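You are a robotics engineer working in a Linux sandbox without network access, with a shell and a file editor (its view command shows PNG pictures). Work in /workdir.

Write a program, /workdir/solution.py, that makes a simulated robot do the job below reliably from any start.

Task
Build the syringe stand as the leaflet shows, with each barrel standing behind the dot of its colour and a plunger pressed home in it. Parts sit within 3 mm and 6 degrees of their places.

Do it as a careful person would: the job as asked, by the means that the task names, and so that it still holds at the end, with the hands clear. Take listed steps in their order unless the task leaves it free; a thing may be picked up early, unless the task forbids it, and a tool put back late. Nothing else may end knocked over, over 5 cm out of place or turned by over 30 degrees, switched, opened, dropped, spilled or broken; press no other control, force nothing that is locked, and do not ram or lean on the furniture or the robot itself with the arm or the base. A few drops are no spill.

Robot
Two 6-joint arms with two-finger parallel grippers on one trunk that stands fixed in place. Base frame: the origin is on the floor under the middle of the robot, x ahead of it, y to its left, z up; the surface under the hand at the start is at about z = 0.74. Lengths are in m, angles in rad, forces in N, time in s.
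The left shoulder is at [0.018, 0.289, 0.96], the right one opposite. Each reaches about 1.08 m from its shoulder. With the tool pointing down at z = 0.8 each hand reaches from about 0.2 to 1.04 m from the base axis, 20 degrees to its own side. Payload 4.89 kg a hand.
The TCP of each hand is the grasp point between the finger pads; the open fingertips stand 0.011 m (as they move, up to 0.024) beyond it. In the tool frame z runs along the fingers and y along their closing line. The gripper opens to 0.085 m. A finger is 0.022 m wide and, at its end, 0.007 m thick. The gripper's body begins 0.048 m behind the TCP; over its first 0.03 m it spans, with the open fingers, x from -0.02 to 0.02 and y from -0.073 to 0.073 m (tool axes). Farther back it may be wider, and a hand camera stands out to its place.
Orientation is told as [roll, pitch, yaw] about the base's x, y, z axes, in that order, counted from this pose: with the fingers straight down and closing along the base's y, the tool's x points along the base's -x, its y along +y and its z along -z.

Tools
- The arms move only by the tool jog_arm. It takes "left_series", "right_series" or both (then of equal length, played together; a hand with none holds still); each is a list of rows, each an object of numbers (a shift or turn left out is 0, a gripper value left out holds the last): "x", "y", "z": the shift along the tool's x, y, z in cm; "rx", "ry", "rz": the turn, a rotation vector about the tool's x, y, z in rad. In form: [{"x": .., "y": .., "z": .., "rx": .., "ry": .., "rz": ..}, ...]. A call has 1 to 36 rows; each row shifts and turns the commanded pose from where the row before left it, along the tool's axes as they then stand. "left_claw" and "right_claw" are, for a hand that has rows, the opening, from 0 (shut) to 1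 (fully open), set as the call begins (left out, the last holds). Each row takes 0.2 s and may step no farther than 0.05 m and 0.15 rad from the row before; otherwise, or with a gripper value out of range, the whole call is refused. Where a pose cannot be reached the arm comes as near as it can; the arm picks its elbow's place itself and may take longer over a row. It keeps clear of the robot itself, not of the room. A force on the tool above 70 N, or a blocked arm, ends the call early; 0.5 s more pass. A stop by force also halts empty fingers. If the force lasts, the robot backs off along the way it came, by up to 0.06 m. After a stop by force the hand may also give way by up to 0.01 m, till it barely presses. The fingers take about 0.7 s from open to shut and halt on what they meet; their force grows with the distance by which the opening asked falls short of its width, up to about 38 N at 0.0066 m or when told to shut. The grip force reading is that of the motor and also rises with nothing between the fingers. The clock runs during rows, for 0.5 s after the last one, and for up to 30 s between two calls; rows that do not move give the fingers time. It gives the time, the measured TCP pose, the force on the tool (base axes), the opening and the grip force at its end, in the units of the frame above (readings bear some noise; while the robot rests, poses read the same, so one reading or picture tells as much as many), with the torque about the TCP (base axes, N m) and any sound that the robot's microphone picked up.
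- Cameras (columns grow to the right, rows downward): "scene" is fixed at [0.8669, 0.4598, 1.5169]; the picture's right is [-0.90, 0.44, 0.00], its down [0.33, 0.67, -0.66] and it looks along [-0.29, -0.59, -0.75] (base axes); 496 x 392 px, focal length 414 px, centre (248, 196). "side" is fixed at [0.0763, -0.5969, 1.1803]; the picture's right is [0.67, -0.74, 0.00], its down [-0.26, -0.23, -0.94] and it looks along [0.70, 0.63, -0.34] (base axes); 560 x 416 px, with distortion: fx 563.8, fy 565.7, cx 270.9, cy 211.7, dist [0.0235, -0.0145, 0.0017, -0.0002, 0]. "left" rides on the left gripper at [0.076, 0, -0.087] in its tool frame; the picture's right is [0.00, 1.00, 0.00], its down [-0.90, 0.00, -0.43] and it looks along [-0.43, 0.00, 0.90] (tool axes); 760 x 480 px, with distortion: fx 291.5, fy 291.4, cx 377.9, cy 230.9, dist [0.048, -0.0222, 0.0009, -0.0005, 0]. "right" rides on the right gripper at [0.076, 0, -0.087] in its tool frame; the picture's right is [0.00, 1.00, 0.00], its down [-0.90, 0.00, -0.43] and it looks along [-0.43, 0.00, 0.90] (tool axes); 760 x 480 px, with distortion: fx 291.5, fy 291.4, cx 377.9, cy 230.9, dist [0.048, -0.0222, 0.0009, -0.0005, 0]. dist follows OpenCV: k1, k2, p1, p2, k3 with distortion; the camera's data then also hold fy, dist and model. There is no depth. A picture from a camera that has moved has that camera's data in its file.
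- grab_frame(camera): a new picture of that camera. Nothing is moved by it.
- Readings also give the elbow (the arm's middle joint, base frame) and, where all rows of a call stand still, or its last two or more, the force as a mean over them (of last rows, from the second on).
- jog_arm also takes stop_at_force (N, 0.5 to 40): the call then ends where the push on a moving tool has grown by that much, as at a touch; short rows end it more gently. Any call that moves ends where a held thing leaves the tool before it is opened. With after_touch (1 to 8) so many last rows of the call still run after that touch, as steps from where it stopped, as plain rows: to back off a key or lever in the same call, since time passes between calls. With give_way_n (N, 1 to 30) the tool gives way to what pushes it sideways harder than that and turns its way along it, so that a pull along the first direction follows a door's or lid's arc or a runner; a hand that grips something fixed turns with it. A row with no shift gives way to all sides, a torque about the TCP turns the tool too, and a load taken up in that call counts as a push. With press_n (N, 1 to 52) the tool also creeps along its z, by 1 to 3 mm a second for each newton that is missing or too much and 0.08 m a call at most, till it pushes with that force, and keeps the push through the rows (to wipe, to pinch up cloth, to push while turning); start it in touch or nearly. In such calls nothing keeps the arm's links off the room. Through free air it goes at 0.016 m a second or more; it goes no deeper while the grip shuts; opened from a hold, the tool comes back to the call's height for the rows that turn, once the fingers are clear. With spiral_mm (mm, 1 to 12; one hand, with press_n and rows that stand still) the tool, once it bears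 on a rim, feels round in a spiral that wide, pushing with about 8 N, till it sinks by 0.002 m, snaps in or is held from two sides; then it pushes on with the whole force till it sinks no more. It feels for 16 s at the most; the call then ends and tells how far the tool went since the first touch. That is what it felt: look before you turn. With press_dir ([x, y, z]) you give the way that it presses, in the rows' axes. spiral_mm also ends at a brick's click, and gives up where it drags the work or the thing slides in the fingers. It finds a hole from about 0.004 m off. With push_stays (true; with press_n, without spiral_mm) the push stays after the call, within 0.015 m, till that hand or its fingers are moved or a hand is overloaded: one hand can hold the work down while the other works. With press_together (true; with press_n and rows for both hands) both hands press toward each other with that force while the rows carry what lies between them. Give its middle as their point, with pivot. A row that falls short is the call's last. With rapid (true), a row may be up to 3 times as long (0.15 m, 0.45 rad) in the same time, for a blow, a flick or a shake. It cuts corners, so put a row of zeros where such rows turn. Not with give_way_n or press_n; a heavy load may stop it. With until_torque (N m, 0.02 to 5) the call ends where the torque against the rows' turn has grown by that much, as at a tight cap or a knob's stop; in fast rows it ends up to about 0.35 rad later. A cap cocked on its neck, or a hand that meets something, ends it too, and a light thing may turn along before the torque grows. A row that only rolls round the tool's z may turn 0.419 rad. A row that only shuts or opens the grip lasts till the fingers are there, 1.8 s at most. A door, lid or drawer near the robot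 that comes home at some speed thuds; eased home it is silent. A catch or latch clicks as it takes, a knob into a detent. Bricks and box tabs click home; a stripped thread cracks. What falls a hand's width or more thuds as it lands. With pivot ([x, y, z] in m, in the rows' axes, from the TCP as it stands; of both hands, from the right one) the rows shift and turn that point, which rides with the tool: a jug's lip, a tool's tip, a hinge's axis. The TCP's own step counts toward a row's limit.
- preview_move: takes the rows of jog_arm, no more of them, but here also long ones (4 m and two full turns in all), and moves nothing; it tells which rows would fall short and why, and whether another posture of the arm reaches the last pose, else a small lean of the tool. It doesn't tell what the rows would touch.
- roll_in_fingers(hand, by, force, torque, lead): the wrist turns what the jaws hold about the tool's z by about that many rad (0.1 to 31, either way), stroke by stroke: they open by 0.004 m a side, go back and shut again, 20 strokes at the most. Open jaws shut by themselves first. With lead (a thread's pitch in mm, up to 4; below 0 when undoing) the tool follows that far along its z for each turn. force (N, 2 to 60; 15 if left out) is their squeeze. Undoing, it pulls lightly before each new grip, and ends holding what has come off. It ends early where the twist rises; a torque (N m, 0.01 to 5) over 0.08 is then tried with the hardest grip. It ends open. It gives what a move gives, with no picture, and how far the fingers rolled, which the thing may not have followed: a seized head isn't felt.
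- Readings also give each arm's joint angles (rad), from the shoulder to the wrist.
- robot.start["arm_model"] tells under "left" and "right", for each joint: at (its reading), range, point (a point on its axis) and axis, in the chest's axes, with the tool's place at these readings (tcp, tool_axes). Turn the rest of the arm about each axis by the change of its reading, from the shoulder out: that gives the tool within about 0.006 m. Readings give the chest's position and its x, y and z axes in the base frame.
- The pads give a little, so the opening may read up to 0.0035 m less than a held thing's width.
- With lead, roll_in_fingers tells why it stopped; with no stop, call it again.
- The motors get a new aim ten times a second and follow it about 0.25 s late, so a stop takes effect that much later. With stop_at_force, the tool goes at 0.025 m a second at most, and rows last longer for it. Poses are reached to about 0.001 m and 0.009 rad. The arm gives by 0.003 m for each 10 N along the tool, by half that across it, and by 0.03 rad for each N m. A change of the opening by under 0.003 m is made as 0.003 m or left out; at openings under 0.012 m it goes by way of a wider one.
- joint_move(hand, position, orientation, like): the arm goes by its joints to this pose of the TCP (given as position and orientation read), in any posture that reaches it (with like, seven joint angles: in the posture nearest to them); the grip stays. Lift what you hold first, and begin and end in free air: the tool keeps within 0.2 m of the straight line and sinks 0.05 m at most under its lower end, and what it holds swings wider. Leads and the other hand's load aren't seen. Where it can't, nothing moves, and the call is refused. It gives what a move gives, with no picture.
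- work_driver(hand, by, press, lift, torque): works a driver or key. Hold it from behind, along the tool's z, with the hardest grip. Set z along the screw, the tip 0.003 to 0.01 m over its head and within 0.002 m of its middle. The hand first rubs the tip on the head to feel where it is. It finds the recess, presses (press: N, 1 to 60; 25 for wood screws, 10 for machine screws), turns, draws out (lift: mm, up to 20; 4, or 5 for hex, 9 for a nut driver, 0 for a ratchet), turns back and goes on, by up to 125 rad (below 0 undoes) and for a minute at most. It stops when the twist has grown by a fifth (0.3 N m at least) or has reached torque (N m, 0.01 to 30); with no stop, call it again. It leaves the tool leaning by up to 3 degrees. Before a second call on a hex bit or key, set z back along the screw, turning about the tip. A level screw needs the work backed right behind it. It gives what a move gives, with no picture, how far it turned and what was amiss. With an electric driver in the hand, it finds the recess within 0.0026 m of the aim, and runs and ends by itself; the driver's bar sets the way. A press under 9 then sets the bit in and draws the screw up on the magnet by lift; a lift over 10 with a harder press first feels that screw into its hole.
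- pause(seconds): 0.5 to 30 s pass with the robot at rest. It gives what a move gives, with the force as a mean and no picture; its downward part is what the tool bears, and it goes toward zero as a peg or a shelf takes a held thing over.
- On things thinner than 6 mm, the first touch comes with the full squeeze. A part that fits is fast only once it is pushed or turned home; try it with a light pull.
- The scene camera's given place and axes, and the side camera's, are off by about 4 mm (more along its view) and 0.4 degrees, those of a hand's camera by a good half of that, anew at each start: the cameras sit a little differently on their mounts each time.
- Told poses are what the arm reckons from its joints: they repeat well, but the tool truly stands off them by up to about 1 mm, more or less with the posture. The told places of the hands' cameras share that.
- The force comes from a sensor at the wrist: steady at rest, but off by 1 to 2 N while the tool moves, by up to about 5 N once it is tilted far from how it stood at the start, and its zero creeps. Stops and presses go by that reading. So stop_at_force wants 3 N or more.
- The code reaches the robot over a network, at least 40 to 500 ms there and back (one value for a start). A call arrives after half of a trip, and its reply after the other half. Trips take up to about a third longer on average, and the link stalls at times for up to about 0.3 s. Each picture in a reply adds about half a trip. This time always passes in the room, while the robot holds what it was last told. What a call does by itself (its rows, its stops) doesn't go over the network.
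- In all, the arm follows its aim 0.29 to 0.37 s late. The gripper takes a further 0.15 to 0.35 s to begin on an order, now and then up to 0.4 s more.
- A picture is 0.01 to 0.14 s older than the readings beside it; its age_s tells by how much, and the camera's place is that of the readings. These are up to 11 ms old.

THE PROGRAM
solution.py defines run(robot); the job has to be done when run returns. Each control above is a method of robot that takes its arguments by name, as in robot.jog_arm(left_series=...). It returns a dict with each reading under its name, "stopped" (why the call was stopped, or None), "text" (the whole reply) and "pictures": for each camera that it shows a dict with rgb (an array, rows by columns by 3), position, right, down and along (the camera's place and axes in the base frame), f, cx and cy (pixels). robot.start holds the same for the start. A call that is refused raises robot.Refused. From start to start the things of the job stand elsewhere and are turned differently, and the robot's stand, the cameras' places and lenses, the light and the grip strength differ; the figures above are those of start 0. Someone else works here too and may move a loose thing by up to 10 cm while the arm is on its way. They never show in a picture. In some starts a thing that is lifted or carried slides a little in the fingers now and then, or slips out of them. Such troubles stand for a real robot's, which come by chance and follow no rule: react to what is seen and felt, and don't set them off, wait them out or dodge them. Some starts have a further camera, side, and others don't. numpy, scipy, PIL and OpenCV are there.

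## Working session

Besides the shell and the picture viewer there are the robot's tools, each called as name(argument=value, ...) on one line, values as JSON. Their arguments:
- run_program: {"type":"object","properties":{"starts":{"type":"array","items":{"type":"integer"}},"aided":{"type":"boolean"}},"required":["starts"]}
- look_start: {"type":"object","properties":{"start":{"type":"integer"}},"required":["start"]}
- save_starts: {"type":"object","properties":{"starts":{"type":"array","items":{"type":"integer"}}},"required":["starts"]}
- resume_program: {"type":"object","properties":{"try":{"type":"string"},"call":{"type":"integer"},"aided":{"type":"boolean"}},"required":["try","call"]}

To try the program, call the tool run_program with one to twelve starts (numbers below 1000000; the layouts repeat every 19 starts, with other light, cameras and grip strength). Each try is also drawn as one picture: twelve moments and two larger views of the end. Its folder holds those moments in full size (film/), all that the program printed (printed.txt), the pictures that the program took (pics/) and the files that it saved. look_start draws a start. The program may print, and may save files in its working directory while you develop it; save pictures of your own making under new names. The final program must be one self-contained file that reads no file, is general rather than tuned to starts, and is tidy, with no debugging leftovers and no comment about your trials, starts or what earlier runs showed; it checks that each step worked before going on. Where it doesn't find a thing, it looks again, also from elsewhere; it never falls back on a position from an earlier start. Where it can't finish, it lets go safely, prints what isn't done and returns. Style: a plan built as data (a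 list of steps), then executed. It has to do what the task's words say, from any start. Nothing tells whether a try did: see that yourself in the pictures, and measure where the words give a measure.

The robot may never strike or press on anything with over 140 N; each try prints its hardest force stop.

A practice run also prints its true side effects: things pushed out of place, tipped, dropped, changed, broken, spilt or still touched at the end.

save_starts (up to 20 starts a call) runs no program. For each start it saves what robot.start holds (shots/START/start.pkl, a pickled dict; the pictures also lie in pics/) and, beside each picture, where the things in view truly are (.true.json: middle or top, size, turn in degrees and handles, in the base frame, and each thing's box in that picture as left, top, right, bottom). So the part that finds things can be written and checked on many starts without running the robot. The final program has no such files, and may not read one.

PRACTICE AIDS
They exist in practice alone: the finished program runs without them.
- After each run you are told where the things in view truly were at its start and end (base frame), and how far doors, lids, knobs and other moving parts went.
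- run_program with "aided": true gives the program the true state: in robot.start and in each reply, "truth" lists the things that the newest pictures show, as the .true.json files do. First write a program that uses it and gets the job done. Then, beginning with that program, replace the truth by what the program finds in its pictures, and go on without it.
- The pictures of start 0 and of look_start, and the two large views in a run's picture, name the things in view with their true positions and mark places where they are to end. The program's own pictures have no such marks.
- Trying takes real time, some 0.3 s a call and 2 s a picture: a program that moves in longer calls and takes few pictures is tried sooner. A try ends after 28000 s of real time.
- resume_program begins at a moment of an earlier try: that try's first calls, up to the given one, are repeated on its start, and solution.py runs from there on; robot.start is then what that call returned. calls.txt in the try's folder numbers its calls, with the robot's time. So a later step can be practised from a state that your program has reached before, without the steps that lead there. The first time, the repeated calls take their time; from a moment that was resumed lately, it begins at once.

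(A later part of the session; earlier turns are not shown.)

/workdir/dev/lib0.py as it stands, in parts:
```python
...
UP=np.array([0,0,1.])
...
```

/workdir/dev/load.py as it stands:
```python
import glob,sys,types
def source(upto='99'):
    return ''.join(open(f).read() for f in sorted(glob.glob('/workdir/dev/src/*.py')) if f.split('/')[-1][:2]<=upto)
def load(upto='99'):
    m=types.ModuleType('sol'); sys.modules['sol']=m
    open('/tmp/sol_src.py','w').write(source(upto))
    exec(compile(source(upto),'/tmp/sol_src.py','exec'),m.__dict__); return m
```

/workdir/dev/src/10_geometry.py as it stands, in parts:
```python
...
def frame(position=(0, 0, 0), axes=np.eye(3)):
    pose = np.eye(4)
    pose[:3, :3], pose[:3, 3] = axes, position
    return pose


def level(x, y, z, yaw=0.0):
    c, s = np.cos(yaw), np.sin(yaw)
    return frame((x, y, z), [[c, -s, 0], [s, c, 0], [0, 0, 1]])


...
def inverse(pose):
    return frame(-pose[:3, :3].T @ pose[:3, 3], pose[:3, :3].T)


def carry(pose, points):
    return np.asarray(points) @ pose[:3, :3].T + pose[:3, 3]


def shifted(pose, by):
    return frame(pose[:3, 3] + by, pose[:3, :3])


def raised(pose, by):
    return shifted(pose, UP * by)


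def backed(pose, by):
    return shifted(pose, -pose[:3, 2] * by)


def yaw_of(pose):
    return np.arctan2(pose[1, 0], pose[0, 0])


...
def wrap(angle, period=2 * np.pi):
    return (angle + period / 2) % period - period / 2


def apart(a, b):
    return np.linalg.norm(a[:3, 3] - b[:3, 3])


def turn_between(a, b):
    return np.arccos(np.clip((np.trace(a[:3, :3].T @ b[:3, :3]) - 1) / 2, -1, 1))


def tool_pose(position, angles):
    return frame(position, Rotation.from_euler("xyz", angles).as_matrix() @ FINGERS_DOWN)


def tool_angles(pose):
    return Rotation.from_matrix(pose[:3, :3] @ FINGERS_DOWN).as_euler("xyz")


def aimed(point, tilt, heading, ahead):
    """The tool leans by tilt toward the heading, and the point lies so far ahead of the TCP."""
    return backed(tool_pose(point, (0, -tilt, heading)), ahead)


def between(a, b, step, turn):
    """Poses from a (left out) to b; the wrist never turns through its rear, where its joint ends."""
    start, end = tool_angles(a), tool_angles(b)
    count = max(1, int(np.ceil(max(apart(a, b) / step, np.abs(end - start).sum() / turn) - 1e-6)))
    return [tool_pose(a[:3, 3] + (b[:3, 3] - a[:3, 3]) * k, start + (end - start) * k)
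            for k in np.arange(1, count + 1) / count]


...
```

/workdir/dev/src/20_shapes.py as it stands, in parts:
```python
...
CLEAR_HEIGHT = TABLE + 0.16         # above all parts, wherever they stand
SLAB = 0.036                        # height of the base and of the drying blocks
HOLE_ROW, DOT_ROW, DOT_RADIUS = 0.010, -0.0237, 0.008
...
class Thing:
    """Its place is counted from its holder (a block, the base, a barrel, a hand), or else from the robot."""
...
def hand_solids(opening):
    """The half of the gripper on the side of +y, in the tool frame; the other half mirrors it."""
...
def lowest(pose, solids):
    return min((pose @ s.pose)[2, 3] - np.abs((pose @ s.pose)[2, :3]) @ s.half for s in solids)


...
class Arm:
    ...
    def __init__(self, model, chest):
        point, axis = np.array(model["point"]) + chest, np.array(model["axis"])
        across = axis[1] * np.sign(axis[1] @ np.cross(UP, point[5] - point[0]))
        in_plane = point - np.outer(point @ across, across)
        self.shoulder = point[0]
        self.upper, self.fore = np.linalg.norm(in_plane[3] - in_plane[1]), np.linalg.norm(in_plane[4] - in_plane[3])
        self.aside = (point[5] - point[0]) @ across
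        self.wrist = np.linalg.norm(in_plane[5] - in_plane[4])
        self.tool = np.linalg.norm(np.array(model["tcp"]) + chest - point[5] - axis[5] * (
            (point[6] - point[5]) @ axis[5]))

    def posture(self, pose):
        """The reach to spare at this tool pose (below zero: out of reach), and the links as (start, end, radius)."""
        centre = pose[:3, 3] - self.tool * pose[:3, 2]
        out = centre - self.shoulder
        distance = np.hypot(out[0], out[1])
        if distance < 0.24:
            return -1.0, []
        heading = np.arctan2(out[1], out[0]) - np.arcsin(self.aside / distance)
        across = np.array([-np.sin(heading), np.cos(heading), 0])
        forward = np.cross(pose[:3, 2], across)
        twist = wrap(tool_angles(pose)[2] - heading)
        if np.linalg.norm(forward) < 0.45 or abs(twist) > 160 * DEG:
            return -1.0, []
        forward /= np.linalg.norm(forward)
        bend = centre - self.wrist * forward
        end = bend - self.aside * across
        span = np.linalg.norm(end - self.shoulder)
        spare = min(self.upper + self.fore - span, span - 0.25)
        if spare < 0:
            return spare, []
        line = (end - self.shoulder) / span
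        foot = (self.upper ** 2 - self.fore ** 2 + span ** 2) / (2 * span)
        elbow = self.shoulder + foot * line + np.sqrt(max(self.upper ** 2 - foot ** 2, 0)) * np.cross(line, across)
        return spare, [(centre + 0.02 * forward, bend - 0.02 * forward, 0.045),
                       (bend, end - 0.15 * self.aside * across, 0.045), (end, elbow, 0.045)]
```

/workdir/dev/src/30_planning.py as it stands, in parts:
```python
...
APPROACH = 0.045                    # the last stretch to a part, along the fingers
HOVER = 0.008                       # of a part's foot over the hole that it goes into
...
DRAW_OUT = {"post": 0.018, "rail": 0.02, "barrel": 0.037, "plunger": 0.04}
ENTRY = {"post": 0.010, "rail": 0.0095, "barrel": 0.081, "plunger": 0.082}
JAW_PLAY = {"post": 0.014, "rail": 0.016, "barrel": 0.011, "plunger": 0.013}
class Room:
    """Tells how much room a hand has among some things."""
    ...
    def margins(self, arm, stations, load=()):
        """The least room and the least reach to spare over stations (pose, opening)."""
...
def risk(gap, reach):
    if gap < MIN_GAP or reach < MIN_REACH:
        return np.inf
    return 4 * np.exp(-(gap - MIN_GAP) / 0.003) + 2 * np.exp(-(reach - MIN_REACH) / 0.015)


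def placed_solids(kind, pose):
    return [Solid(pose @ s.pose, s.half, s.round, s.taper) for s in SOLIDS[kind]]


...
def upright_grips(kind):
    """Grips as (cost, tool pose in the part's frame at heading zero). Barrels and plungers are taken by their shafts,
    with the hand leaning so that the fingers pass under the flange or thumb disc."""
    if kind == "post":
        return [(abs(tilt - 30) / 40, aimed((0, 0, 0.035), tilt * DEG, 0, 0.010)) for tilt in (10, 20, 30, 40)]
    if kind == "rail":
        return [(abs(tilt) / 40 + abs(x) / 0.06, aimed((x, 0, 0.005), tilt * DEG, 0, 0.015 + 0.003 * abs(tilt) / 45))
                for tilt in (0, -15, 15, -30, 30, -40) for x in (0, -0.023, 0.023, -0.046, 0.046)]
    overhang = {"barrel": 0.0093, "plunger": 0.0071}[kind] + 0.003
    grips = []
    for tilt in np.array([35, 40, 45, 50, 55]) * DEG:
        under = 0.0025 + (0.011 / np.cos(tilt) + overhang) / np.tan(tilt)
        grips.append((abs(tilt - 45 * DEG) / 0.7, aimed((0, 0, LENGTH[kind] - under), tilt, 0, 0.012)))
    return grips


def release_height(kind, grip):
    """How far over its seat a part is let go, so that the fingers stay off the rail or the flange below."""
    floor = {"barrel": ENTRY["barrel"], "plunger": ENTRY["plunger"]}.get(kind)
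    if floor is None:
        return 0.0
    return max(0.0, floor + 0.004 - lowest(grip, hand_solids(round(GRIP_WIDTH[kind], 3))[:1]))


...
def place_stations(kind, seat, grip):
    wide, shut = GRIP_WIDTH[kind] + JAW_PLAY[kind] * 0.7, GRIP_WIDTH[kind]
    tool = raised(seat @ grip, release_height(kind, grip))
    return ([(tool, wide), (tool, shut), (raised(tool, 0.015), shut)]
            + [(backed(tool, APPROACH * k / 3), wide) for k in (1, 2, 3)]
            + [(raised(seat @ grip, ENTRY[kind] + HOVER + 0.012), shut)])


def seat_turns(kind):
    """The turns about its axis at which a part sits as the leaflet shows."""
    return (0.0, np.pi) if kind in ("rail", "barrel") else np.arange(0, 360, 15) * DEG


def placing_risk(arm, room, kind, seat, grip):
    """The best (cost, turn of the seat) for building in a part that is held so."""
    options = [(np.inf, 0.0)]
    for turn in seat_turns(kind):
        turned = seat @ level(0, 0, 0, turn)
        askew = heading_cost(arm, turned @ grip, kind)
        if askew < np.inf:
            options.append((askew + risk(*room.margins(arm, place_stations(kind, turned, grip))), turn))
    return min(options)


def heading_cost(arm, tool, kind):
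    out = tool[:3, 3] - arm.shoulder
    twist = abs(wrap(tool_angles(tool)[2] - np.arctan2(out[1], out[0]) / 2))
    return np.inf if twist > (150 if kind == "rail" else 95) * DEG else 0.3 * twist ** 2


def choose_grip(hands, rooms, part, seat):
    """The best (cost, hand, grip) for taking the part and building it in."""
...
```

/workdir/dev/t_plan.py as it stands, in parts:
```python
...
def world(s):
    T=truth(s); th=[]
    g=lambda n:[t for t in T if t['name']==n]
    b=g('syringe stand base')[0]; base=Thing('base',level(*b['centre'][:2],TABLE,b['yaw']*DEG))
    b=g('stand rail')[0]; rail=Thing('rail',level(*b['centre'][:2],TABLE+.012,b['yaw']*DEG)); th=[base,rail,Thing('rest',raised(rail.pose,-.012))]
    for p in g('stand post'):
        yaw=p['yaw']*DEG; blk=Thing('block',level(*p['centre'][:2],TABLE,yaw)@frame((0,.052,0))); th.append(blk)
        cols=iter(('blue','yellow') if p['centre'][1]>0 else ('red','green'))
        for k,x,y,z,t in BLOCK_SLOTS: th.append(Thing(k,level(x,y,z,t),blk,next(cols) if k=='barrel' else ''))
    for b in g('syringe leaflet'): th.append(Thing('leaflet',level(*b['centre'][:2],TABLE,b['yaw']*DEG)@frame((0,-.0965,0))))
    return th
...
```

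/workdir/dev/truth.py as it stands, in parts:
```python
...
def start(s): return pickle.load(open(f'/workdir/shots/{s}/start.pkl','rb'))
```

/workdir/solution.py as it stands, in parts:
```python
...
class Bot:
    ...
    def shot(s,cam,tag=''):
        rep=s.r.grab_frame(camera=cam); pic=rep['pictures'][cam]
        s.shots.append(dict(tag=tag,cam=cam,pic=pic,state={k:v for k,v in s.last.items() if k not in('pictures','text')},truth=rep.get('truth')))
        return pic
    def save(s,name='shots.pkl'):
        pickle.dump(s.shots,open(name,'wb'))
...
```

```bash
cd /workdir; python3 - <<'EOF'
import re
p='dev/src/20_shapes.py'; s=open(p).read()
a=s.index("        self.wrist = np.linalg"); b=s.index("    def posture")
s=s[:a]+'''        self.wrist = abs((point[6] - point[5]) @ axis[5])
        self.tool = abs((np.array(model["tcp"]) + chest - point[5]) @ axis[6])

'''+s[b:]
s=s.replace('''across = axis[1] * np.sign(axis[1] @ np.cross(UP, point[5] - point[0]))''','''across = axis[1]''')
open(p,'w').write(s)
EOF
(python3 dev/t_plan.py 0 1 4 6 9  > /tmp/a.txt &  python3 dev/t_plan.py 11 12 13 17 3 > /tmp/b.txt; wait); cat /tmp/a.txt /tmp/b.txt
```

```text
{'shoulder': array([0.06, 0.42, 0.96]), 'upper': np.float64(0.42497805889731316), 'fore': np.float64(0.39196719173274036), 'aside': np.float64(-0.13396399999999997), 'wrist': np.float64(0.10000698000000002), 'tool': np.float64(0.24203733999999996)} {'shoulder': array([ 0.06, -0.42,  0.96]), 'upper': np.float64(0.4250498540944813), 'fore': np.float64(0.3919862336028755), 'aside': np.float64(0.13396345999999998), 'wrist': np.float64(0.09995211999999995), 'tool': np.float64(0.24206007999999998)}
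0 14s po:l 1.8 t10 -3>-33 g9/9 r215/183 | po:r 1.5 t10 24>-3 g9/9 r242/203 | ra:l 1.3 t-0 -85>-78 g9/75 r145/50 | bba:l 2.6 t45 27>-78 g13/5 r199/127 | rba:r 2.7 t45 69>-33 g17/4 r275/177 | yba:l 4.4 t35 -63>-78 g7/4 r214/165 | gba:r 4.7 t35 24>12 g5/3 r222/264 | pl:r 2.1 t45 9>12 g24/4 r135/234 | pl:r 2.1 t45 9>12 g24/4 r198/222 | pl:l 2.4 t45 -3>-3 g24/4 r89/199 | pl:l 2.4 t45 -3>12 g24/4 r163/207
1 15s po:l 1.4 t30 -6>17 g8/8 r127/244 | po:r 1.8 t10 14>17 g9/9 r236/73 | ra:l 1.5 t-0 -105>-73 g9/75 r245/66 | bba:l 2.3 t45 -6>-73 g13/5 r132/137 | rba:r 3.0 t45 74>-13 g16/4 r232/75 | yba:l 4.6 t35 -6>17 g5/3 r215/182 | gba:r 5.0 t35 14>17 g5/3 r225/134 | pl:r 2.5 t45 14>17 g24/4 r232/157 | pl:r 2.4 t45 14>17 g24/4 r258/170 | pl:l 2.1 t45 -6>2 g24/4 r129/224 | pl:l 2.2 t45 -6>17 g24/4 r184/232
4 11s po:l 1.5 t10 -1>-24 g9/9 r239/158 | po:r 1.5 t30 14>21 g8/8 r269/153 | ra:l 2.0 t-0 -96>-69 g9/71 r185/41 | bba:l 2.4 t45 -1>-69 g13/5 r234/101 | rba:r 2.6 t45 59>-24 g17/4 r200/86 | yba:l 4.6 t35 -91>-69 g7/4 r101/141 | gba:r 4.8 t35 14>21 g5/3 r184/153 | pl:r 2.3 t45 -1>21 g24/4 r254/178 | pl:r 2.2 t45 -1>21 g24/4 r204/183 | pl:l 2.2 t50 -1>-39 g27/4 r209/212 | pl:l 2.3 t50 -1>-39 g27/4 r259/245
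6 16s po:l 1.7 t10 -13>-15 g9/9 r183/253 | po:r 1.4 t20 4>-0 g8/9 r89/197 | ra:l 1.2 t-0 -84>-90 g9/75 r262/134 | bba:l 2.7 t45 32>-45 g17/4 r207/184 | rba:r 2.7 t45 56>-53 g17/4 r135/267 | yba:l 3.7 t50 -103>-90 g13/4 r219/237 | gba:r 4.7 t35 19>-0 g5/3 r123/221 | pl:r 2.2 t45 -26>-0 g24/4 r94/168 | pl:r 2.1 t45 4>-0 g24/4 r98/140 | pl:l 2.4 t45 -13>-0 g24/4 r83/269 | pl:l 2.5 t45 -13>-0 g24/4 r148/235
9 12s po:l 1.8 t20 -3>-2 g8/9 r263/79 | po:r 1.4 t20 19>-2 g8/9 r223/158 | ra:r 2.3 t-0 -69>88 g9/75 r143/28 | bba:l 3.0 t45 57>-47 g17/4 r143/132 | rba:r 2.8 t55 34>88 g13/5 r186/103 | yba:l 3.9 t50 -70>-85 g11/4 r211/42 | gba:r 4.6 t35 -56>88 g7/4 r208/69 | pl:r 2.1 t45 4>-2 g24/4 r160/184 | pl:r 2.1 t45 4>-2 g24/4 r228/203 | pl:l 2.4 t45 -3>-2 g24/4 r227/90 | pl:l 2.5 t45 -3>-2 g24/4 r237/115
11 14s po:l 1.6 t30 -16>1 g8/8 r256/138 | po:r 1.6 t30 -22>1 g8/8 r233/164 | ra:r 3.0 t15 105>91 g7/37 r202/31 | bba:l 2.7 t45 22>-52 g17/4 r227/89 | rba:r 2.6 t45 68>1 g13/4 r266/112 | yba:l 4.9 t35 -16>1 g5/3 r195/98 | gba:r 4.8 t35 -22>1 g5/3 r229/134 | pl:r 2.2 t45 8>1 g24/4 r210/155 | pl:r 2.1 t45 8>1 g24/4 r224/175 | pl:l 2.3 t45 -1>1 g24/4 r266/117 | pl:l 2.4 t45 -16>1 g24/4 r221/142
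12 10s po:l 1.5 t30 -7>6 g8/8 r264/121 | po:r 1.5 t30 -2>6 g8/8 r257/93 | ra:l 3.5 t30 -62>-84 g6/36 r209/29 | bba:l 2.6 t45 31>-46 g17/4 r199/72 | rba:r 3.1 t45 88>6 g13/4 r107/54 | yba:l 4.7 t40 -7>6 g5/3 r189/92 | gba:r 4.8 t40 -2>6 g5/3 r176/83 | pl:r 2.3 t45 13>6 g24/4 r244/92 | pl:r 2.2 t45 -2>6 g24/4 r201/109 | pl:l 2.2 t45 -7>6 g24/4 r253/99 | pl:l 2.3 t45 -7>6 g24/4 r198/125
13 11s po:l 1.4 t10 1>-19 g9/9 r207/120 | po:r 1.8 t30 -1>26 g8/8 r228/54 | ra:l 2.3 t15 -98>-64 g7/37 r188/41 | bba:l 2.3 t45 9>-26 g17/4 r259/99 | rba:r 3.0 t45 67>3 g15/4 r176/54 | yba:l 4.8 t35 61>-64 g5/4 r102/104 | gba:r 5.0 t40 -1>26 g5/3 r147/76 | pl:r 2.5 t45 14>26 g24/4 r217/86 | pl:r 2.4 t45 14>26 g24/4 r186/87 | pl:l 2.1 t50 1>-34 g27/4 r254/175 | pl:l 2.3 t50 1>-34 g25/4 r242/207
17 15s po:l 1.9 t20 -5>-22 g8/9 r265/160 | po:r 1.4 t10 -14>8 g9/9 r210/260 | ra:r 1.1 t-0 79>68 g9/75 r218/171 | bba:r 3.1 t45 40>68 g13/5 r205/249 | rba:r 2.4 t55 -14>68 g13/5 r95/196 | yba:l 3.4 t50 -50>-112 g13/4 r202/77 | gba:r 4.7 t35 -14>-22 g5/3 r211/244 | pl:r 2.1 t45 1>-7 g24/4 r118/209 | pl:r 2.0 t45 1>-7 g24/4 r149/172 | pl:l 2.4 t45 -5>-22 g24/4 r173/201 | pl:l 2.4 t45 -5>-22 g24/4 r241/215
3 14s po:l 1.4 t10 -13>-4 g9/9 r131/160 | po:r 1.8 t10 28>41 g9/9 r247/107 | ra:l 1.7 t-0 66>-94 g9/75 r236/77 | bba:l 2.5 t45 24>-56 g17/4 r85/200 | rba:r 3.9 t50 13>71 g6/4 r209/95 | yba:l 4.6 t35 -13>-4 g5/3 r121/214 | gba:r 5.1 t35 -62>86 g7/4 r98/84 | pl:r 2.5 t45 13>-4 g24/4 r218/129 | pl:r 2.5 t45 13>-4 g24/4 r263/160 | pl:l 2.1 t45 17>-4 g24/4 r61/237 | pl:l 2.1 t45 2>-4 g24/4 r92/253
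```

```bash
cd /workdir; python3 - <<'EOF'
p='dev/src/30_planning.py'; s=open(p).read()
s=s.replace('''def placing_risk(arm, room, kind, seat, grip):
    """The best (cost, turn of the seat) for building in a part that is held so."""
    options = [(np.inf, 0.0)]
    for turn in seat_turns(kind):
        turned = seat @ level(0, 0, 0, turn)
        askew = heading_cost(arm, turned @ grip, kind)
        if askew < np.inf:
            options.append((askew + risk(*room.margins(arm, place_stations(kind, turned, grip))), turn))
    return min(options)
''','''def placing_risk(arm, room, kind, seat, grip):
    """The best (cost, turn of the seat) for building in a part that is held so."""
    best = (np.inf, 0.0)
    options = [(heading_cost(arm, seat @ level(0, 0, 0, turn) @ grip, kind), turn) for turn in seat_turns(kind)]
    for cost, turn in sorted(options):
        if cost < best[0]:
            stations = place_stations(kind, seat @ level(0, 0, 0, turn), grip)
            best = min(best, (cost + risk(*room.margins(arm, stations)), turn))
    return best
''')
s=s.replace('''        grips.append((abs(tilt - 45 * DEG) / 0.7, aimed((0, 0, LENGTH[kind] - under), tilt, 0, 0.012)))''','''        grips.append((abs(tilt - 48 * DEG) / 0.4, aimed((0, 0, LENGTH[kind] - under), tilt, 0, 0.012)))''')
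open(p,'w').write(s)
EOF
cat > dev/src/60_hand.py <<'EOF'
# ---------------------------------------------------------------------------------------------------- moving a hand

class Setback(Exception):
    """Something did not go as planned; the step is taken up again from what is then seen."""


class Hand:
    """One arm with its gripper and camera. The rows of a call count from the commanded pose, so that is tracked."""

    def __init__(self, robot, side, readings):
        self.robot, self.side, self.readings = robot, side, readings
        self.arm = Arm(robot.start["arm_model"][side], np.array(robot.start["chest position"]))
        self.pose = self.aim = self.told_pose()
        self.mount = inverse(self.pose) @ camera_pose(robot.start["pictures"][side])
        self.mount_error = np.eye(4)
        self.load = None

    def told_pose(self):
        return tool_pose(self.readings[self.side + "_position"], self.readings[self.side + "_orientation"])

    @property
    def opening(self):
        return self.readings[self.side + "_opening"]

    @property
    def load_solids(self):
        return placed_solids(self.load.kind, self.load.place) if self.load else []

    def rods(self):
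        """The whole arm as (start, end, radius), for the other hand to keep away from."""
        _, links = self.arm.posture(self.aim)
        return links + [(self.aim[:3, 3], backed(self.aim, self.arm.tool)[:3, 3], 0.07)]

    def follow(self, poses, opening=None, **options):
        """Plays one row for each pose; tells why the motion was stopped, if it was."""
        if opening is not None:
            options[self.side + "_claw"] = float(np.clip(opening / FULL_OPENING, 0, 1))
        for first in range(0, len(poses), 36):
            way = [self.aim] + poses[first:first + 36]
            steps = [inverse(a) @ b for a, b in zip(way, way[1:])]
            rows = [dict(zip(("x", "y", "z", "rx", "ry", "rz"),
                             [*map(float, step[:3, 3] * 100), *map(float, Rotation.from_matrix(step[:3, :3]).as_rotvec())]))
                    for step in steps]
            reply = self.robot.jog_arm(**{self.side + "_series": rows}, **options)
            self.readings.update(reply)
            self.pose, self.aim = self.told_pose(), way[-1]
            if reply["stopped"]:
                self.aim = nearest_on_way(way, self.pose)
                return reply["stopped"]
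        return None

    def move(self, *goals, opening=None, last=-UP):
        """Goes through free air. The arm lands most exactly after short rows, so the way ends in such along `last`."""
        way = [self.aim]
        for goal in (*goals[:-1], shifted(goals[-1], -0.006 * last)):
            way += between(way[-1], goal, 0.04, 0.14)
        stopped = self.follow(way[1:] + between(way[-1], goals[-1], 0.003, 0.14) + [goals[-1]], opening)
        missed = apart(self.pose, self.aim) > 0.006 or turn_between(self.pose, self.aim) > 0.03
        self.aim = frame(self.pose[:3, 3], (self.pose if turn_between(self.pose, self.aim) > 0.012 else self.aim)[:3, :3])
        if stopped or missed:
            raise Setback(f"the {self.side} hand did not get where it should: {stopped or 'it fell short'}")

    def feel(self, *goals, force, step=0.005):
        """Goes on until the push has grown by the force; tells whether it has."""
        way = [self.aim]
        for goal in goals:
            way += between(way[-1], goal, step, 0.05)
        return bool(self.follow(way[1:], stop_at_force=force))

    def jaws(self, opening):
        """Sets the opening and waits until the fingers are at rest."""
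        self.follow([self.aim] * 4, opening)
        for _ in range(3):
            if abs(self.opening - opening) < 0.003 or self.readings[self.side + "_gripper_force"] > 12:
                break
            self.follow([self.aim] * 2, opening)


def nearest_on_way(way, pose):
    """After a stop the commanded pose lies on the way, as far along as the tool got."""
    fine = [way[0]] + [p for a, b in zip(way, way[1:]) for p in between(a, b, 0.0005, 0.01)]
    nearest = min(fine, key=lambda p: apart(p, pose) + 0.05 * turn_between(p, pose))
    return nearest if apart(nearest, pose) < 0.003 and turn_between(nearest, pose) < 0.03 else pose


EOF
cat > dev/src/40_camera.py <<'EOF'
# ---------------------------------------------------------------------------------------------------- pictures

def camera_pose(picture):
    axes = np.column_stack([picture["right"], picture["down"], picture["along"]])
    return frame(picture["position"], Rotation.from_matrix(axes).as_matrix())


EOF
cat > dev/aided_job.py <<'EOF'
import pickle
PARK = {s: tool_pose((0.38, y, 1.06), (0, 0, 0)) for s, y in (("left", 0.36), ("right", -0.36))}
NAMES={'base':'syringe stand base','block':'drying block','rail':'stand rail','post':'stand post','barrel':'syringe barrel','plunger':'syringe plunger','rest':'rail rest'}
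class Job:
    def __init__(self, robot):
        self.robot = robot; readings = dict(robot.start); self.readings=readings
        self.hands = [Hand(robot, side, readings) for side in ("left", "right")]
        self.things = []; self.shots=[]; self.step=''; self.seen={}
    def of(self,k): return [t for t in self.things if t.kind==k]
    def look(self,hand,tag):
        rep=self.robot.grab_frame(camera=hand.side); pic=rep['pictures'][hand.side]
        hand.pose=camera_pose(pic)@inverse(hand.mount); self.truth=rep['truth']
        self.shots.append(dict(tag=tag,step=self.step,side=hand.side,pic=pic,tool=hand.pose,opening=hand.opening,truth=rep['truth'],time=self.readings['time'],
            things=[(t.kind,t.colour,t.pose,self.things.index(t.holder) if isinstance(t.holder,Thing) else ('hand' if t.holder else None)) for t in self.things]))
        for t in self.things:
            if t.kind in NAMES and self.things:
                c=carry(t.pose,(0,0,{'base':.018,'block':.018,'rest':.006}.get(t.kind,LENGTH.get(t.kind,0)/2)))
                m=[u for u in rep['truth'] if u['name']==NAMES[t.kind]]
                if not m: continue
                u=min(m,key=lambda u:np.linalg.norm(u['centre']-c)); d=np.array(u['centre'])-c
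                if t.holder is None and t.kind in('base','block','rail','rest') and np.linalg.norm(d)<.15:
                    if np.hypot(*d[:2])>.0012: print('  MOVED',tag,t.name,np.round(d*1000),round(wrap(u['yaw']*DEG-yaw_of(t.pose))/DEG)); t.place=level(*u['centre'][:2],t.pose[2,3],u['yaw']*DEG)
                elif t.holder is hand and (np.linalg.norm(d)>.0018 or u['tilt']>1): print('  SLID',tag,t.name,np.round(d*1000,1),u['tilt'])
    def room(self,hand,*without):
        other=self.hands[hand is self.hands[0]]
        return Room([t for t in self.things if t not in without and t is not hand.load], other.rods())
    def clear_pose(self,hand,pose,lift=0):
        low=lowest(pose,hand_solids(0.02)+hand.load_solids)
        return raised(pose,max(0,CLEAR_HEIGHT+lift-low))
    def travel(self,hand,goal,opening=None,last=-UP):
        hand.move(self.clear_pose(hand,hand.aim),self.clear_pose(hand,goal),goal,opening=opening,last=last)
    def standoff(self,hand,tool,point):
        pose=self.clear_pose(hand,tool,0.007); _,pitch,heading=tool_angles(tool)
        ahead=np.array([np.cos(heading),np.sin(heading),0]); eye=(pose@hand.mount)[:3,3]
        back=(eye[2]-point[2])*np.tan(-pitch+7*DEG)-(point-eye)@ahead
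        return shifted(pose,-ahead*np.clip(back,0,.1))
    def survey(self):
        T=list(self.robot.start['truth'])
        for hand in self.hands:
            hand.move(tool_pose((0.56,0.22*np.sign(hand.arm.shoulder[1]),1.08),(0,-12*DEG,0)))
        for hand in self.hands: self.look(hand,'survey'); T+=self.truth
        T=list({(t['name'],tuple(t['centre'])):t for t in T}.values())
        g=lambda n:[t for t in T if t['name']==n]
        b=g('syringe stand base')[-1]; self.base=Thing('base',level(*b['centre'][:2],TABLE,b['yaw']*DEG))
        b=g('stand rail')[-1]; rail=Thing('rail',level(*b['centre'][:2],TABLE+.012,b['yaw']*DEG)); th=[self.base,rail,Thing('rest',raised(rail.pose,-.012))]
        for p in g('drying block')[:2]:
            blk=Thing('block',level(*p['centre'][:2],TABLE,p['yaw']*DEG)); th.append(blk)
            cols=iter(('blue','yellow') if p['centre'][1]>0 else ('red','green'))
            for k,x,y,z,t in BLOCK_SLOTS: th.append(Thing(k,level(x,y,z,t),blk,next(cols) if k=='barrel' else ''))
        for b in g('syringe leaflet'): th.append(Thing('leaflet',level(*b['centre'][:2],TABLE,b['yaw']*DEG)@frame((0,-.0965,0))))
        self.things=th
        for hand in self.hands[::-1]:
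            self.use(hand)
            pt=carry(self.base.pose,(0,0,SLAB)); sg=np.sign(hand.arm.shoulder[1])
            for tilt,heading in ((10,-10),(0,-70),(0,60),(40,-25),(25,20)):
                pose=tool_pose(pt,(0,-tilt*DEG,sg*heading*DEG)); pose=self.standoff(hand,pose,pt)
                while hand.arm.posture(pose)[0]<.03: pose=shifted(pose,(-.01,sg*.004,0))
                self.travel(hand,pose); self.look(hand,'calib')
    def use(self,hand):
        other=self.hands[hand is self.hands[0]]
        if apart(other.aim,PARK[other.side])>.02: self.travel(other,PARK[other.side])
    def build(self,part,L):
        kind=part.kind; self.step=part.name
        for attempt in range(3):
            room=Room([t for t in self.things if t is not part])
            cost,hand,grip=choose_grip(self.hands,dict(left=room,right=room),part,self.base.pose@L)
            self.use(hand); p0=part.pose; wide=GRIP_WIDTH[kind]+JAW_PLAY[kind]
            self.travel(hand,self.standoff(hand,part.pose@grip,np.r_[part.pose[:2,3],TABLE+SLAB]),opening=wide); self.look(hand,'standoff')
            if apart(p0,part.pose)>.005: continue
            tool=part.pose@grip
            self.travel(hand,backed(tool,APPROACH),last=tool[:3,2]); self.look(hand,'pre')
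            if apart(p0,part.pose)<.005: break
        tool=part.pose@grip
        t=hand.feel(backed(tool,APPROACH-.005),tool,force=5)
        hand.jaws(0); self.look(hand,'grip')
        print(self.readings['time'],part.name,hand.side,'cost %.1f'%cost,np.round(tool_angles(tool)/DEG),'touch' if t else '','op',hand.opening,self.readings[hand.side+'_force'])
        part.put(part.pose,hand); part.place[:3,3]-=np.array([0,1,0])*part.place[1,3] if kind!='rail' else 0; hand.load=part; grip=inverse(part.place)
        hand.move(raised(hand.aim,DRAW_OUT[kind]+.01),last=UP); self.look(hand,'lifted')
        for attempt in range(3):
            seat=self.base.pose@L; b0=self.base.pose
            _,turn=placing_risk(hand.arm,self.room(hand),kind,seat,grip); L2=L@level(0,0,0,turn)
            self.travel(hand,self.standoff(hand,self.base.pose@L2@grip,np.r_[seat[:2,3],TABLE+SLAB])); self.look(hand,'carry')
            if apart(b0,self.base.pose)>.005: continue
            self.travel(hand,raised(self.base.pose@L2@grip,ENTRY[kind]+HOVER)); self.look(hand,'hover')
            if apart(b0,self.base.pose)<.005: break
        seat=self.base.pose@L2; err=seat[:3,3]-part.pose[:3,3]
        rel=release_height(kind,grip); top=shifted(hand.aim,(err[0],err[1],-.003))
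        if kind in('post','rail'):
            t=hand.feel(top,shifted(hand.aim,err-UP*.025),force=25 if kind=='post' else 12)
        else: t=hand.feel(top,shifted(hand.aim,err+UP*rel),force=5)
        print('    placed',np.round(tool_angles(hand.pose)/DEG),'touch',t,'rel %.1f'%(rel*1e3),np.round((part.pose[:3,3]-seat[:3,3])*1000,1),self.readings[hand.side+'_force'],[l for l in self.readings['text'].split('\n') if 'sound' in l or 'hear' in l],hand.opening)
        self.look(hand,'in')
        hand.jaws(GRIP_WIDTH[kind]+JAW_PLAY[kind]*.7); hand.load=None; part.holder,part.place=self.base,L2
        hand.move(backed(hand.aim,APPROACH),last=-hand.aim[:3,2]); self.look(hand,'released')
        u=min([u for u in self.truth if u['name']==NAMES[kind]],key=lambda u:np.linalg.norm(u['centre']-carry(seat,(0,0,LENGTH[kind]/2))))
        print('    now',np.round((u['centre']-carry(seat,(0,0,LENGTH[kind]/2)))*1000),'yaw',round(wrap(u['yaw']*DEG-yaw_of(self.base.pose),np.pi)/DEG),'tilt',u['tilt'])
        if kind=='plunger':
            heading=tool_angles(hand.aim)[2]; tilt=30*DEG
            tool=aimed(carry(seat,(0,0,LENGTH[kind])),tilt,heading,0); tool=shifted(tool,-tool[:3,:3]@(.010,0,.0235))
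            self.travel(hand,raised(tool,.012),opening=0); hand.jaws(0); self.look(hand,'press')
            t=hand.feel(raised(tool,-.03),force=25)
            print('    pressed',t,np.round((hand.pose[:3,3]-tool[:3,3])*1000,1),self.readings[hand.side+'_force'],[l for l in self.readings['text'].split('\n') if 'sound' in l or 'hear' in l])
            hand.move(raised(hand.aim,.03),last=UP)
def run(robot):
    job=Job(robot)
    try:
        job.survey(); base=job.base; of=job.of; steps=[]
        for p in of('post'): steps.append((p,min((level(u,HOLE_ROW,SEATED['post']) for u in POST_HOLES),key=lambda L:apart(base.pose@L,p.pose))))
        steps.append((of('rail')[0],level(0,HOLE_ROW,SEATED['rail'])))
        B=of('barrel')
        for p in B[0::2]+B[1::2]: steps.append((p,level(BARREL_HOLES[COLOURS.index(p.colour)],HOLE_ROW,SEATED['barrel'])))
        P=sorted(of('plunger'),key=lambda t:(t.holder.pose[1,3],t.place[1,3])); U=sorted(BARREL_HOLES,key=lambda u:carry(base.pose,(u,0,0))[1])
        for p,u in zip(P,[U[1],U[0],U[2],U[3]]): steps.append((p,level(u,HOLE_ROW,SEATED['plunger'])))
        for p,L in steps: job.build(p,L)
        for h in job.hands: job.travel(h,PARK[h.side])
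    except Setback as e:
        print('SETBACK',job.step,e); print(job.readings['text'])
        robot.pause(seconds=2)
        for h in job.hands: job.look(h,'setback')
        print([t for t in robot.grab_frame(camera='scene')['truth'] if t['tilt']>3])
    finally:
        pickle.dump(job.shots,open('shots.pkl','wb'))
EOF
cat dev/src/*.py dev/aided_job.py > solution.py
```

```text
(no output)
```

run_program(starts=[0], aided=true)

```text
start 0: the program ran to its end; ended at 503 s after 252 calls; force stops 0; side effects: none; picture: runs/009_start0/film.png
truly, at the start (base frame, m): syringe stand base middle [0.749, -0.083, 0.758], turned -78.0 degrees; stand post middle [0.626, 0.181, 0.797], turned -63.0 degrees; stand post middle [0.697, -0.341, 0.797], turned -66.0 degrees; stand rail middle [0.583, -0.148, 0.757], turned -85.0 degrees; syringe barrel middle [0.756, -0.341, 0.805], turned 24.0 degrees; syringe barrel middle [0.707, 0.251, 0.805], turned -63.0 degrees; syringe barrel middle [0.781, -0.275, 0.805], turned -66.0 degrees; syringe barrel middle [0.685, 0.184, 0.805], turned 27.0 degrees; syringe plunger middle [0.802, -0.32, 0.794], turned -66.0 degrees; syringe plunger middle [0.73, 0.207, 0.794], turned -63.0 degrees; syringe plunger middle [0.736, -0.296, 0.794], turned -66.0 degrees; syringe plunger middle [0.663, 0.228, 0.794], turned -63.0 degrees; drying block middle [0.672, 0.205, 0.758], turned -63.0 degrees; rail rest middle [0.583, -0.148, 0.746], turned -85.0 degrees; drying block middle [0.744, -0.319, 0.758], turned -66.0 degrees
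truly, at the end (base frame, m): syringe stand base middle [0.749, -0.083, 0.758], turned -78.0 degrees; stand post middle [0.736, 0.026, 0.798], turned -78.0 degrees; stand post middle [0.782, -0.191, 0.797], turned -84.0 degrees; stand rail middle [0.738, -0.088, 0.805], turned -89.0 degrees; syringe barrel middle [0.739, -0.018, 0.806], turned -56.0 degrees; syringe barrel middle [0.736, -0.072, 0.831], turned -82.0 degrees; syringe barrel middle [0.743, -0.328, 0.785], turned -119.0 degrees; syringe barrel middle [0.684, -0.042, 0.749], turned -162.0 degrees; syringe plunger middle [0.699, -0.155, 0.781], turned -77.0 degrees; syringe plunger middle [0.88, -0.076, 0.748], turned -4.0 degrees; syringe plunger middle [0.728, -0.119, 0.82], turned -41.0 degrees; syringe plunger middle [0.695, -0.121, 0.775], turned 70.0 degrees; rail rest middle [0.583, -0.148, 0.746], turned -85.0 degrees; drying block middle [0.672, 0.205, 0.758], turned -63.0 degrees
2
    now [ 5. -2.  2.] yaw -7 tilt 9
150.2 rail left cost 1.3 [  0.   0. -85.]  op 0.034 [-0.4, 0.7, 1.5]
    placed [  0.   0. -78.] touch True rel 0.0 [-0.8 -1.3  5.7] [0.2, 0.5, 1.0] [] 0.034
  SLID in rail [0.3 0.8 0.6] 3
    now [-1.  1.  5.] yaw 0 tilt 4
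183.8 blue barrel left cost 2.8 [ -0. -45.  27.]  op 0.0173 [-0.1, -1.6, -0.4]
  SLID carry blue barrel [-1.  -3.4  0.3] 1
  SLID hover blue barrel [-0.7 -2.8 -0.4] 1
    placed [  0. -45. -78.] touch True rel 17.7 [-0.6 -1.  62.1] [3.4, -1.0, -1.1] [] 0.0173
  SLID in blue barrel [-1.1 -2.8  0.3] 1
    now [-16.  40.  91.] yaw 18 tilt 5
224.1 red barrel right cost 2.8 [  0. -45.  69.]  op 0.0173 [1.8, -0.3, 0.0]
  SLID lifted red barrel [-2.   1.7  1.1] 1
  SLID carry red barrel [-1.2  0.6  2.4] 4
  SLID hover red barrel [-1.5  1.3  1.5] 4
    placed [ -0. -45. -32.] touch True rel 17.9 [ 1.4 -1.9 26.8] [0.0, -0.5, -0.6] [] 0.0173
  SLID in red barrel [-0.7  0.9  2.2] 4
    now [-2.  0.  1.] yaw 28 tilt 3
264.6 yellow barrel left cost 4.7 [  0. -35. -63.]  op 0.0173 [3.5, -0.2, -1.3]
  SLID hover yellow barrel [-1.4 -1.   1.1] 1
    placed [ -0. -34. -78.] touch True rel 26.8 [-0.3 -1.  57.1] [1.6, -0.4, -0.6] [] 0.0173
    now [-12.  46.   1.] yaw 28 tilt 4
302.4 green barrel right cost 5.0 [  0. -40.  24.]  op 0.0173 [0.2, -0.2, 0.4]
    placed [ -0. -40.  13.] touch True rel 21.4 [ 0.3  0.2 59. ] [0.2, -0.8, 1.7] [] 0.0173
    now [-16.  54.  49.] yaw 2 tilt 19
334.4 plunger right cost 2.2 [  0. -50.   9.]  op 0.0124 [0.4, -0.8, -0.1]
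    placed [ -0. -50.  13.] touch True rel 28.6 [ 0.6  0.7 54.9] [0.2, 0.4, 1.8] [] 0.0124
    now [-6.  1. -4.] yaw 32 tilt 11
    pressed True [ 1.3  0.1 -3.9] [0.2, -0.5, 2.4] []
376.9 plunger right cost 2.2 [  0. -50.   9.]  op 0.0127 [-0.1, -0.2, 0.4]
    placed [ -0. -50.  13.] touch True rel 28.5 [ 0.8  0.5 57.1] [0.4, -0.2, 1.6] [] 0.0127
    now [-14.  46.  -4.] yaw 32 tilt 12
    pressed False [ -0.4  -0.2 -29.8] [0.0, -0.6, -0.1] []
423.8 plunger left cost 2.4 [  0. -50.  -3.]  op 0.0127 [0.2, -1.6, -1.6]
    placed [  1. -50.  11.] touch True rel 29.0 [ 0.3 -0.  54.6] [1.6, -2.0, 0.2] [] 0.0124
    now [-24. -61.  -9.] yaw 26 tilt 33
    pressed False [ -0.3   0.4 -26.7] [1.0, -1.7, 6.2] []
467.0 plunger left cost 2.4 [  0. -50.  -3.]  op 0.0124 [2.1, -2.1, -1.6]
    placed [  1. -50.  11.] touch True rel 28.8 [ 1.   1.2 59. ] [1.0, -1.6, -2.0] [] 0.0124
    now [ -16. -106.   -9.] yaw 35 tilt 35
    pressed False [  0.7   0.8 -28.7] [1.9, 0.0, 1.9] []
```

```bash
cd /workdir && ls dev dev/src runs && head -120 runs/009_start0/printed.txt
```

```text
dev:
aided_job.py
e1.py
e2.py
e3.py
e4.py
e5.py
e6.py
ecommon.py
geo.py
lib0.py
load.py
src
t_plan.py
truth.py

dev/src:
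10_geometry.py
20_shapes.py
30_planning.py
40_camera.py
60_hand.py

runs:
002_start0
003_start12
004_start0
005_start0
006_start0
007_start0
008_start0
009_start0
77.1 post left cost 1.8 [ -0. -10.  -3.]  op 0.0175 [0.7, -0.5, 0.0]
    placed [ -0. -11. -18.] touch True rel 0.0 [-0.2  0.2  5.7] [1.4, 0.2, -0.8] [] 0.0175
  SLID in post [ 0.2 -1.1  1.9] 0
    now [-0. -1.  0.] yaw 6 tilt 0
113.6 post right cost 1.5 [  0. -10.  24.]  op 0.0181 [0.5, -1.2, 0.7]
    placed [ -1. -10.  -3.] touch True rel 0.0 [0.5 0.1 5.8] [0.6, -0.3, 0.0] [] 0.0181
  SLID in post [-0.4  1.2  3.8] 2
    now [ 5. -2.  2.] yaw -7 tilt 9
150.2 rail left cost 1.3 [  0.   0. -85.]  op 0.034 [-0.4, 0.7, 1.5]
    placed [  0.   0. -78.] touch True rel 0.0 [-0.8 -1.3  5.7] [0.2, 0.5, 1.0] [] 0.034
  SLID in rail [0.3 0.8 0.6] 3
    now [-1.  1.  5.] yaw 0 tilt 4
183.8 blue barrel left cost 2.8 [ -0. -45.  27.]  op 0.0173 [-0.1, -1.6, -0.4]
  SLID carry blue barrel [-1.  -3.4  0.3] 1
  SLID hover blue barrel [-0.7 -2.8 -0.4] 1
    placed [  0. -45. -78.] touch True rel 17.7 [-0.6 -1.  62.1] [3.4, -1.0, -1.1] [] 0.0173
  SLID in blue barrel [-1.1 -2.8  0.3] 1
    now [-16.  40.  91.] yaw 18 tilt 5
224.1 red barrel right cost 2.8 [  0. -45.  69.]  op 0.0173 [1.8, -0.3, 0.0]
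  SLID lifted red barrel [-2.   1.7  1.1] 1
  SLID carry red barrel [-1.2  0.6  2.4] 4
  SLID hover red barrel [-1.5  1.3  1.5] 4
    placed [ -0. -45. -32.] touch True rel 17.9 [ 1.4 -1.9 26.8] [0.0, -0.5, -0.6] [] 0.0173
  SLID in red barrel [-0.7  0.9  2.2] 4
    now [-2.  0.  1.] yaw 28 tilt 3
264.6 yellow barrel left cost 4.7 [  0. -35. -63.]  op 0.0173 [3.5, -0.2, -1.3]
  SLID hover yellow barrel [-1.4 -1.   1.1] 1
    placed [ -0. -34. -78.] touch True rel 26.8 [-0.3 -1.  57.1] [1.6, -0.4, -0.6] [] 0.0173
    now [-12.  46.   1.] yaw 28 tilt 4
302.4 green barrel right cost 5.0 [  0. -40.  24.]  op 0.0173 [0.2, -0.2, 0.4]
    placed [ -0. -40.  13.] touch True rel 21.4 [ 0.3  0.2 59. ] [0.2, -0.8, 1.7] [] 0.0173
    now [-16.  54.  49.] yaw 2 tilt 19
334.4 plunger right cost 2.2 [  0. -50.   9.]  op 0.0124 [0.4, -0.8, -0.1]
    placed [ -0. -50.  13.] touch True rel 28.6 [ 0.6  0.7 54.9] [0.2, 0.4, 1.8] [] 0.0124
    now [-6.  1. -4.] yaw 32 tilt 11
    pressed True [ 1.3  0.1 -3.9] [0.2, -0.5, 2.4] []
376.9 plunger right cost 2.2 [  0. -50.   9.]  op 0.0127 [-0.1, -0.2, 0.4]
    placed [ -0. -50.  13.] touch True rel 28.5 [ 0.8  0.5 57.1] [0.4, -0.2, 1.6] [] 0.0127
    now [-14.  46.  -4.] yaw 32 tilt 12
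    pressed False [ -0.4  -0.2 -29.8] [0.0, -0.6, -0.1] []
423.8 plunger left cost 2.4 [  0. -50.  -3.]  op 0.0127 [0.2, -1.6, -1.6]
    placed [  1. -50.  11.] touch True rel 29.0 [ 0.3 -0.  54.6] [1.6, -2.0, 0.2] [] 0.0124
    now [-24. -61.  -9.] yaw 26 tilt 33
    pressed False [ -0.3   0.4 -26.7] [1.0, -1.7, 6.2] []
467.0 plunger left cost 2.4 [  0. -50.  -3.]  op 0.0124 [2.1, -2.1, -1.6]
    placed [  1. -50.  11.] touch True rel 28.8 [ 1.   1.2 59. ] [1.0, -1.6, -2.0] [] 0.0124
    now [ -16. -106.   -9.] yaw 35 tilt 35
    pressed False [  0.7   0.8 -28.7] [1.9, 0.0, 1.9] []
```

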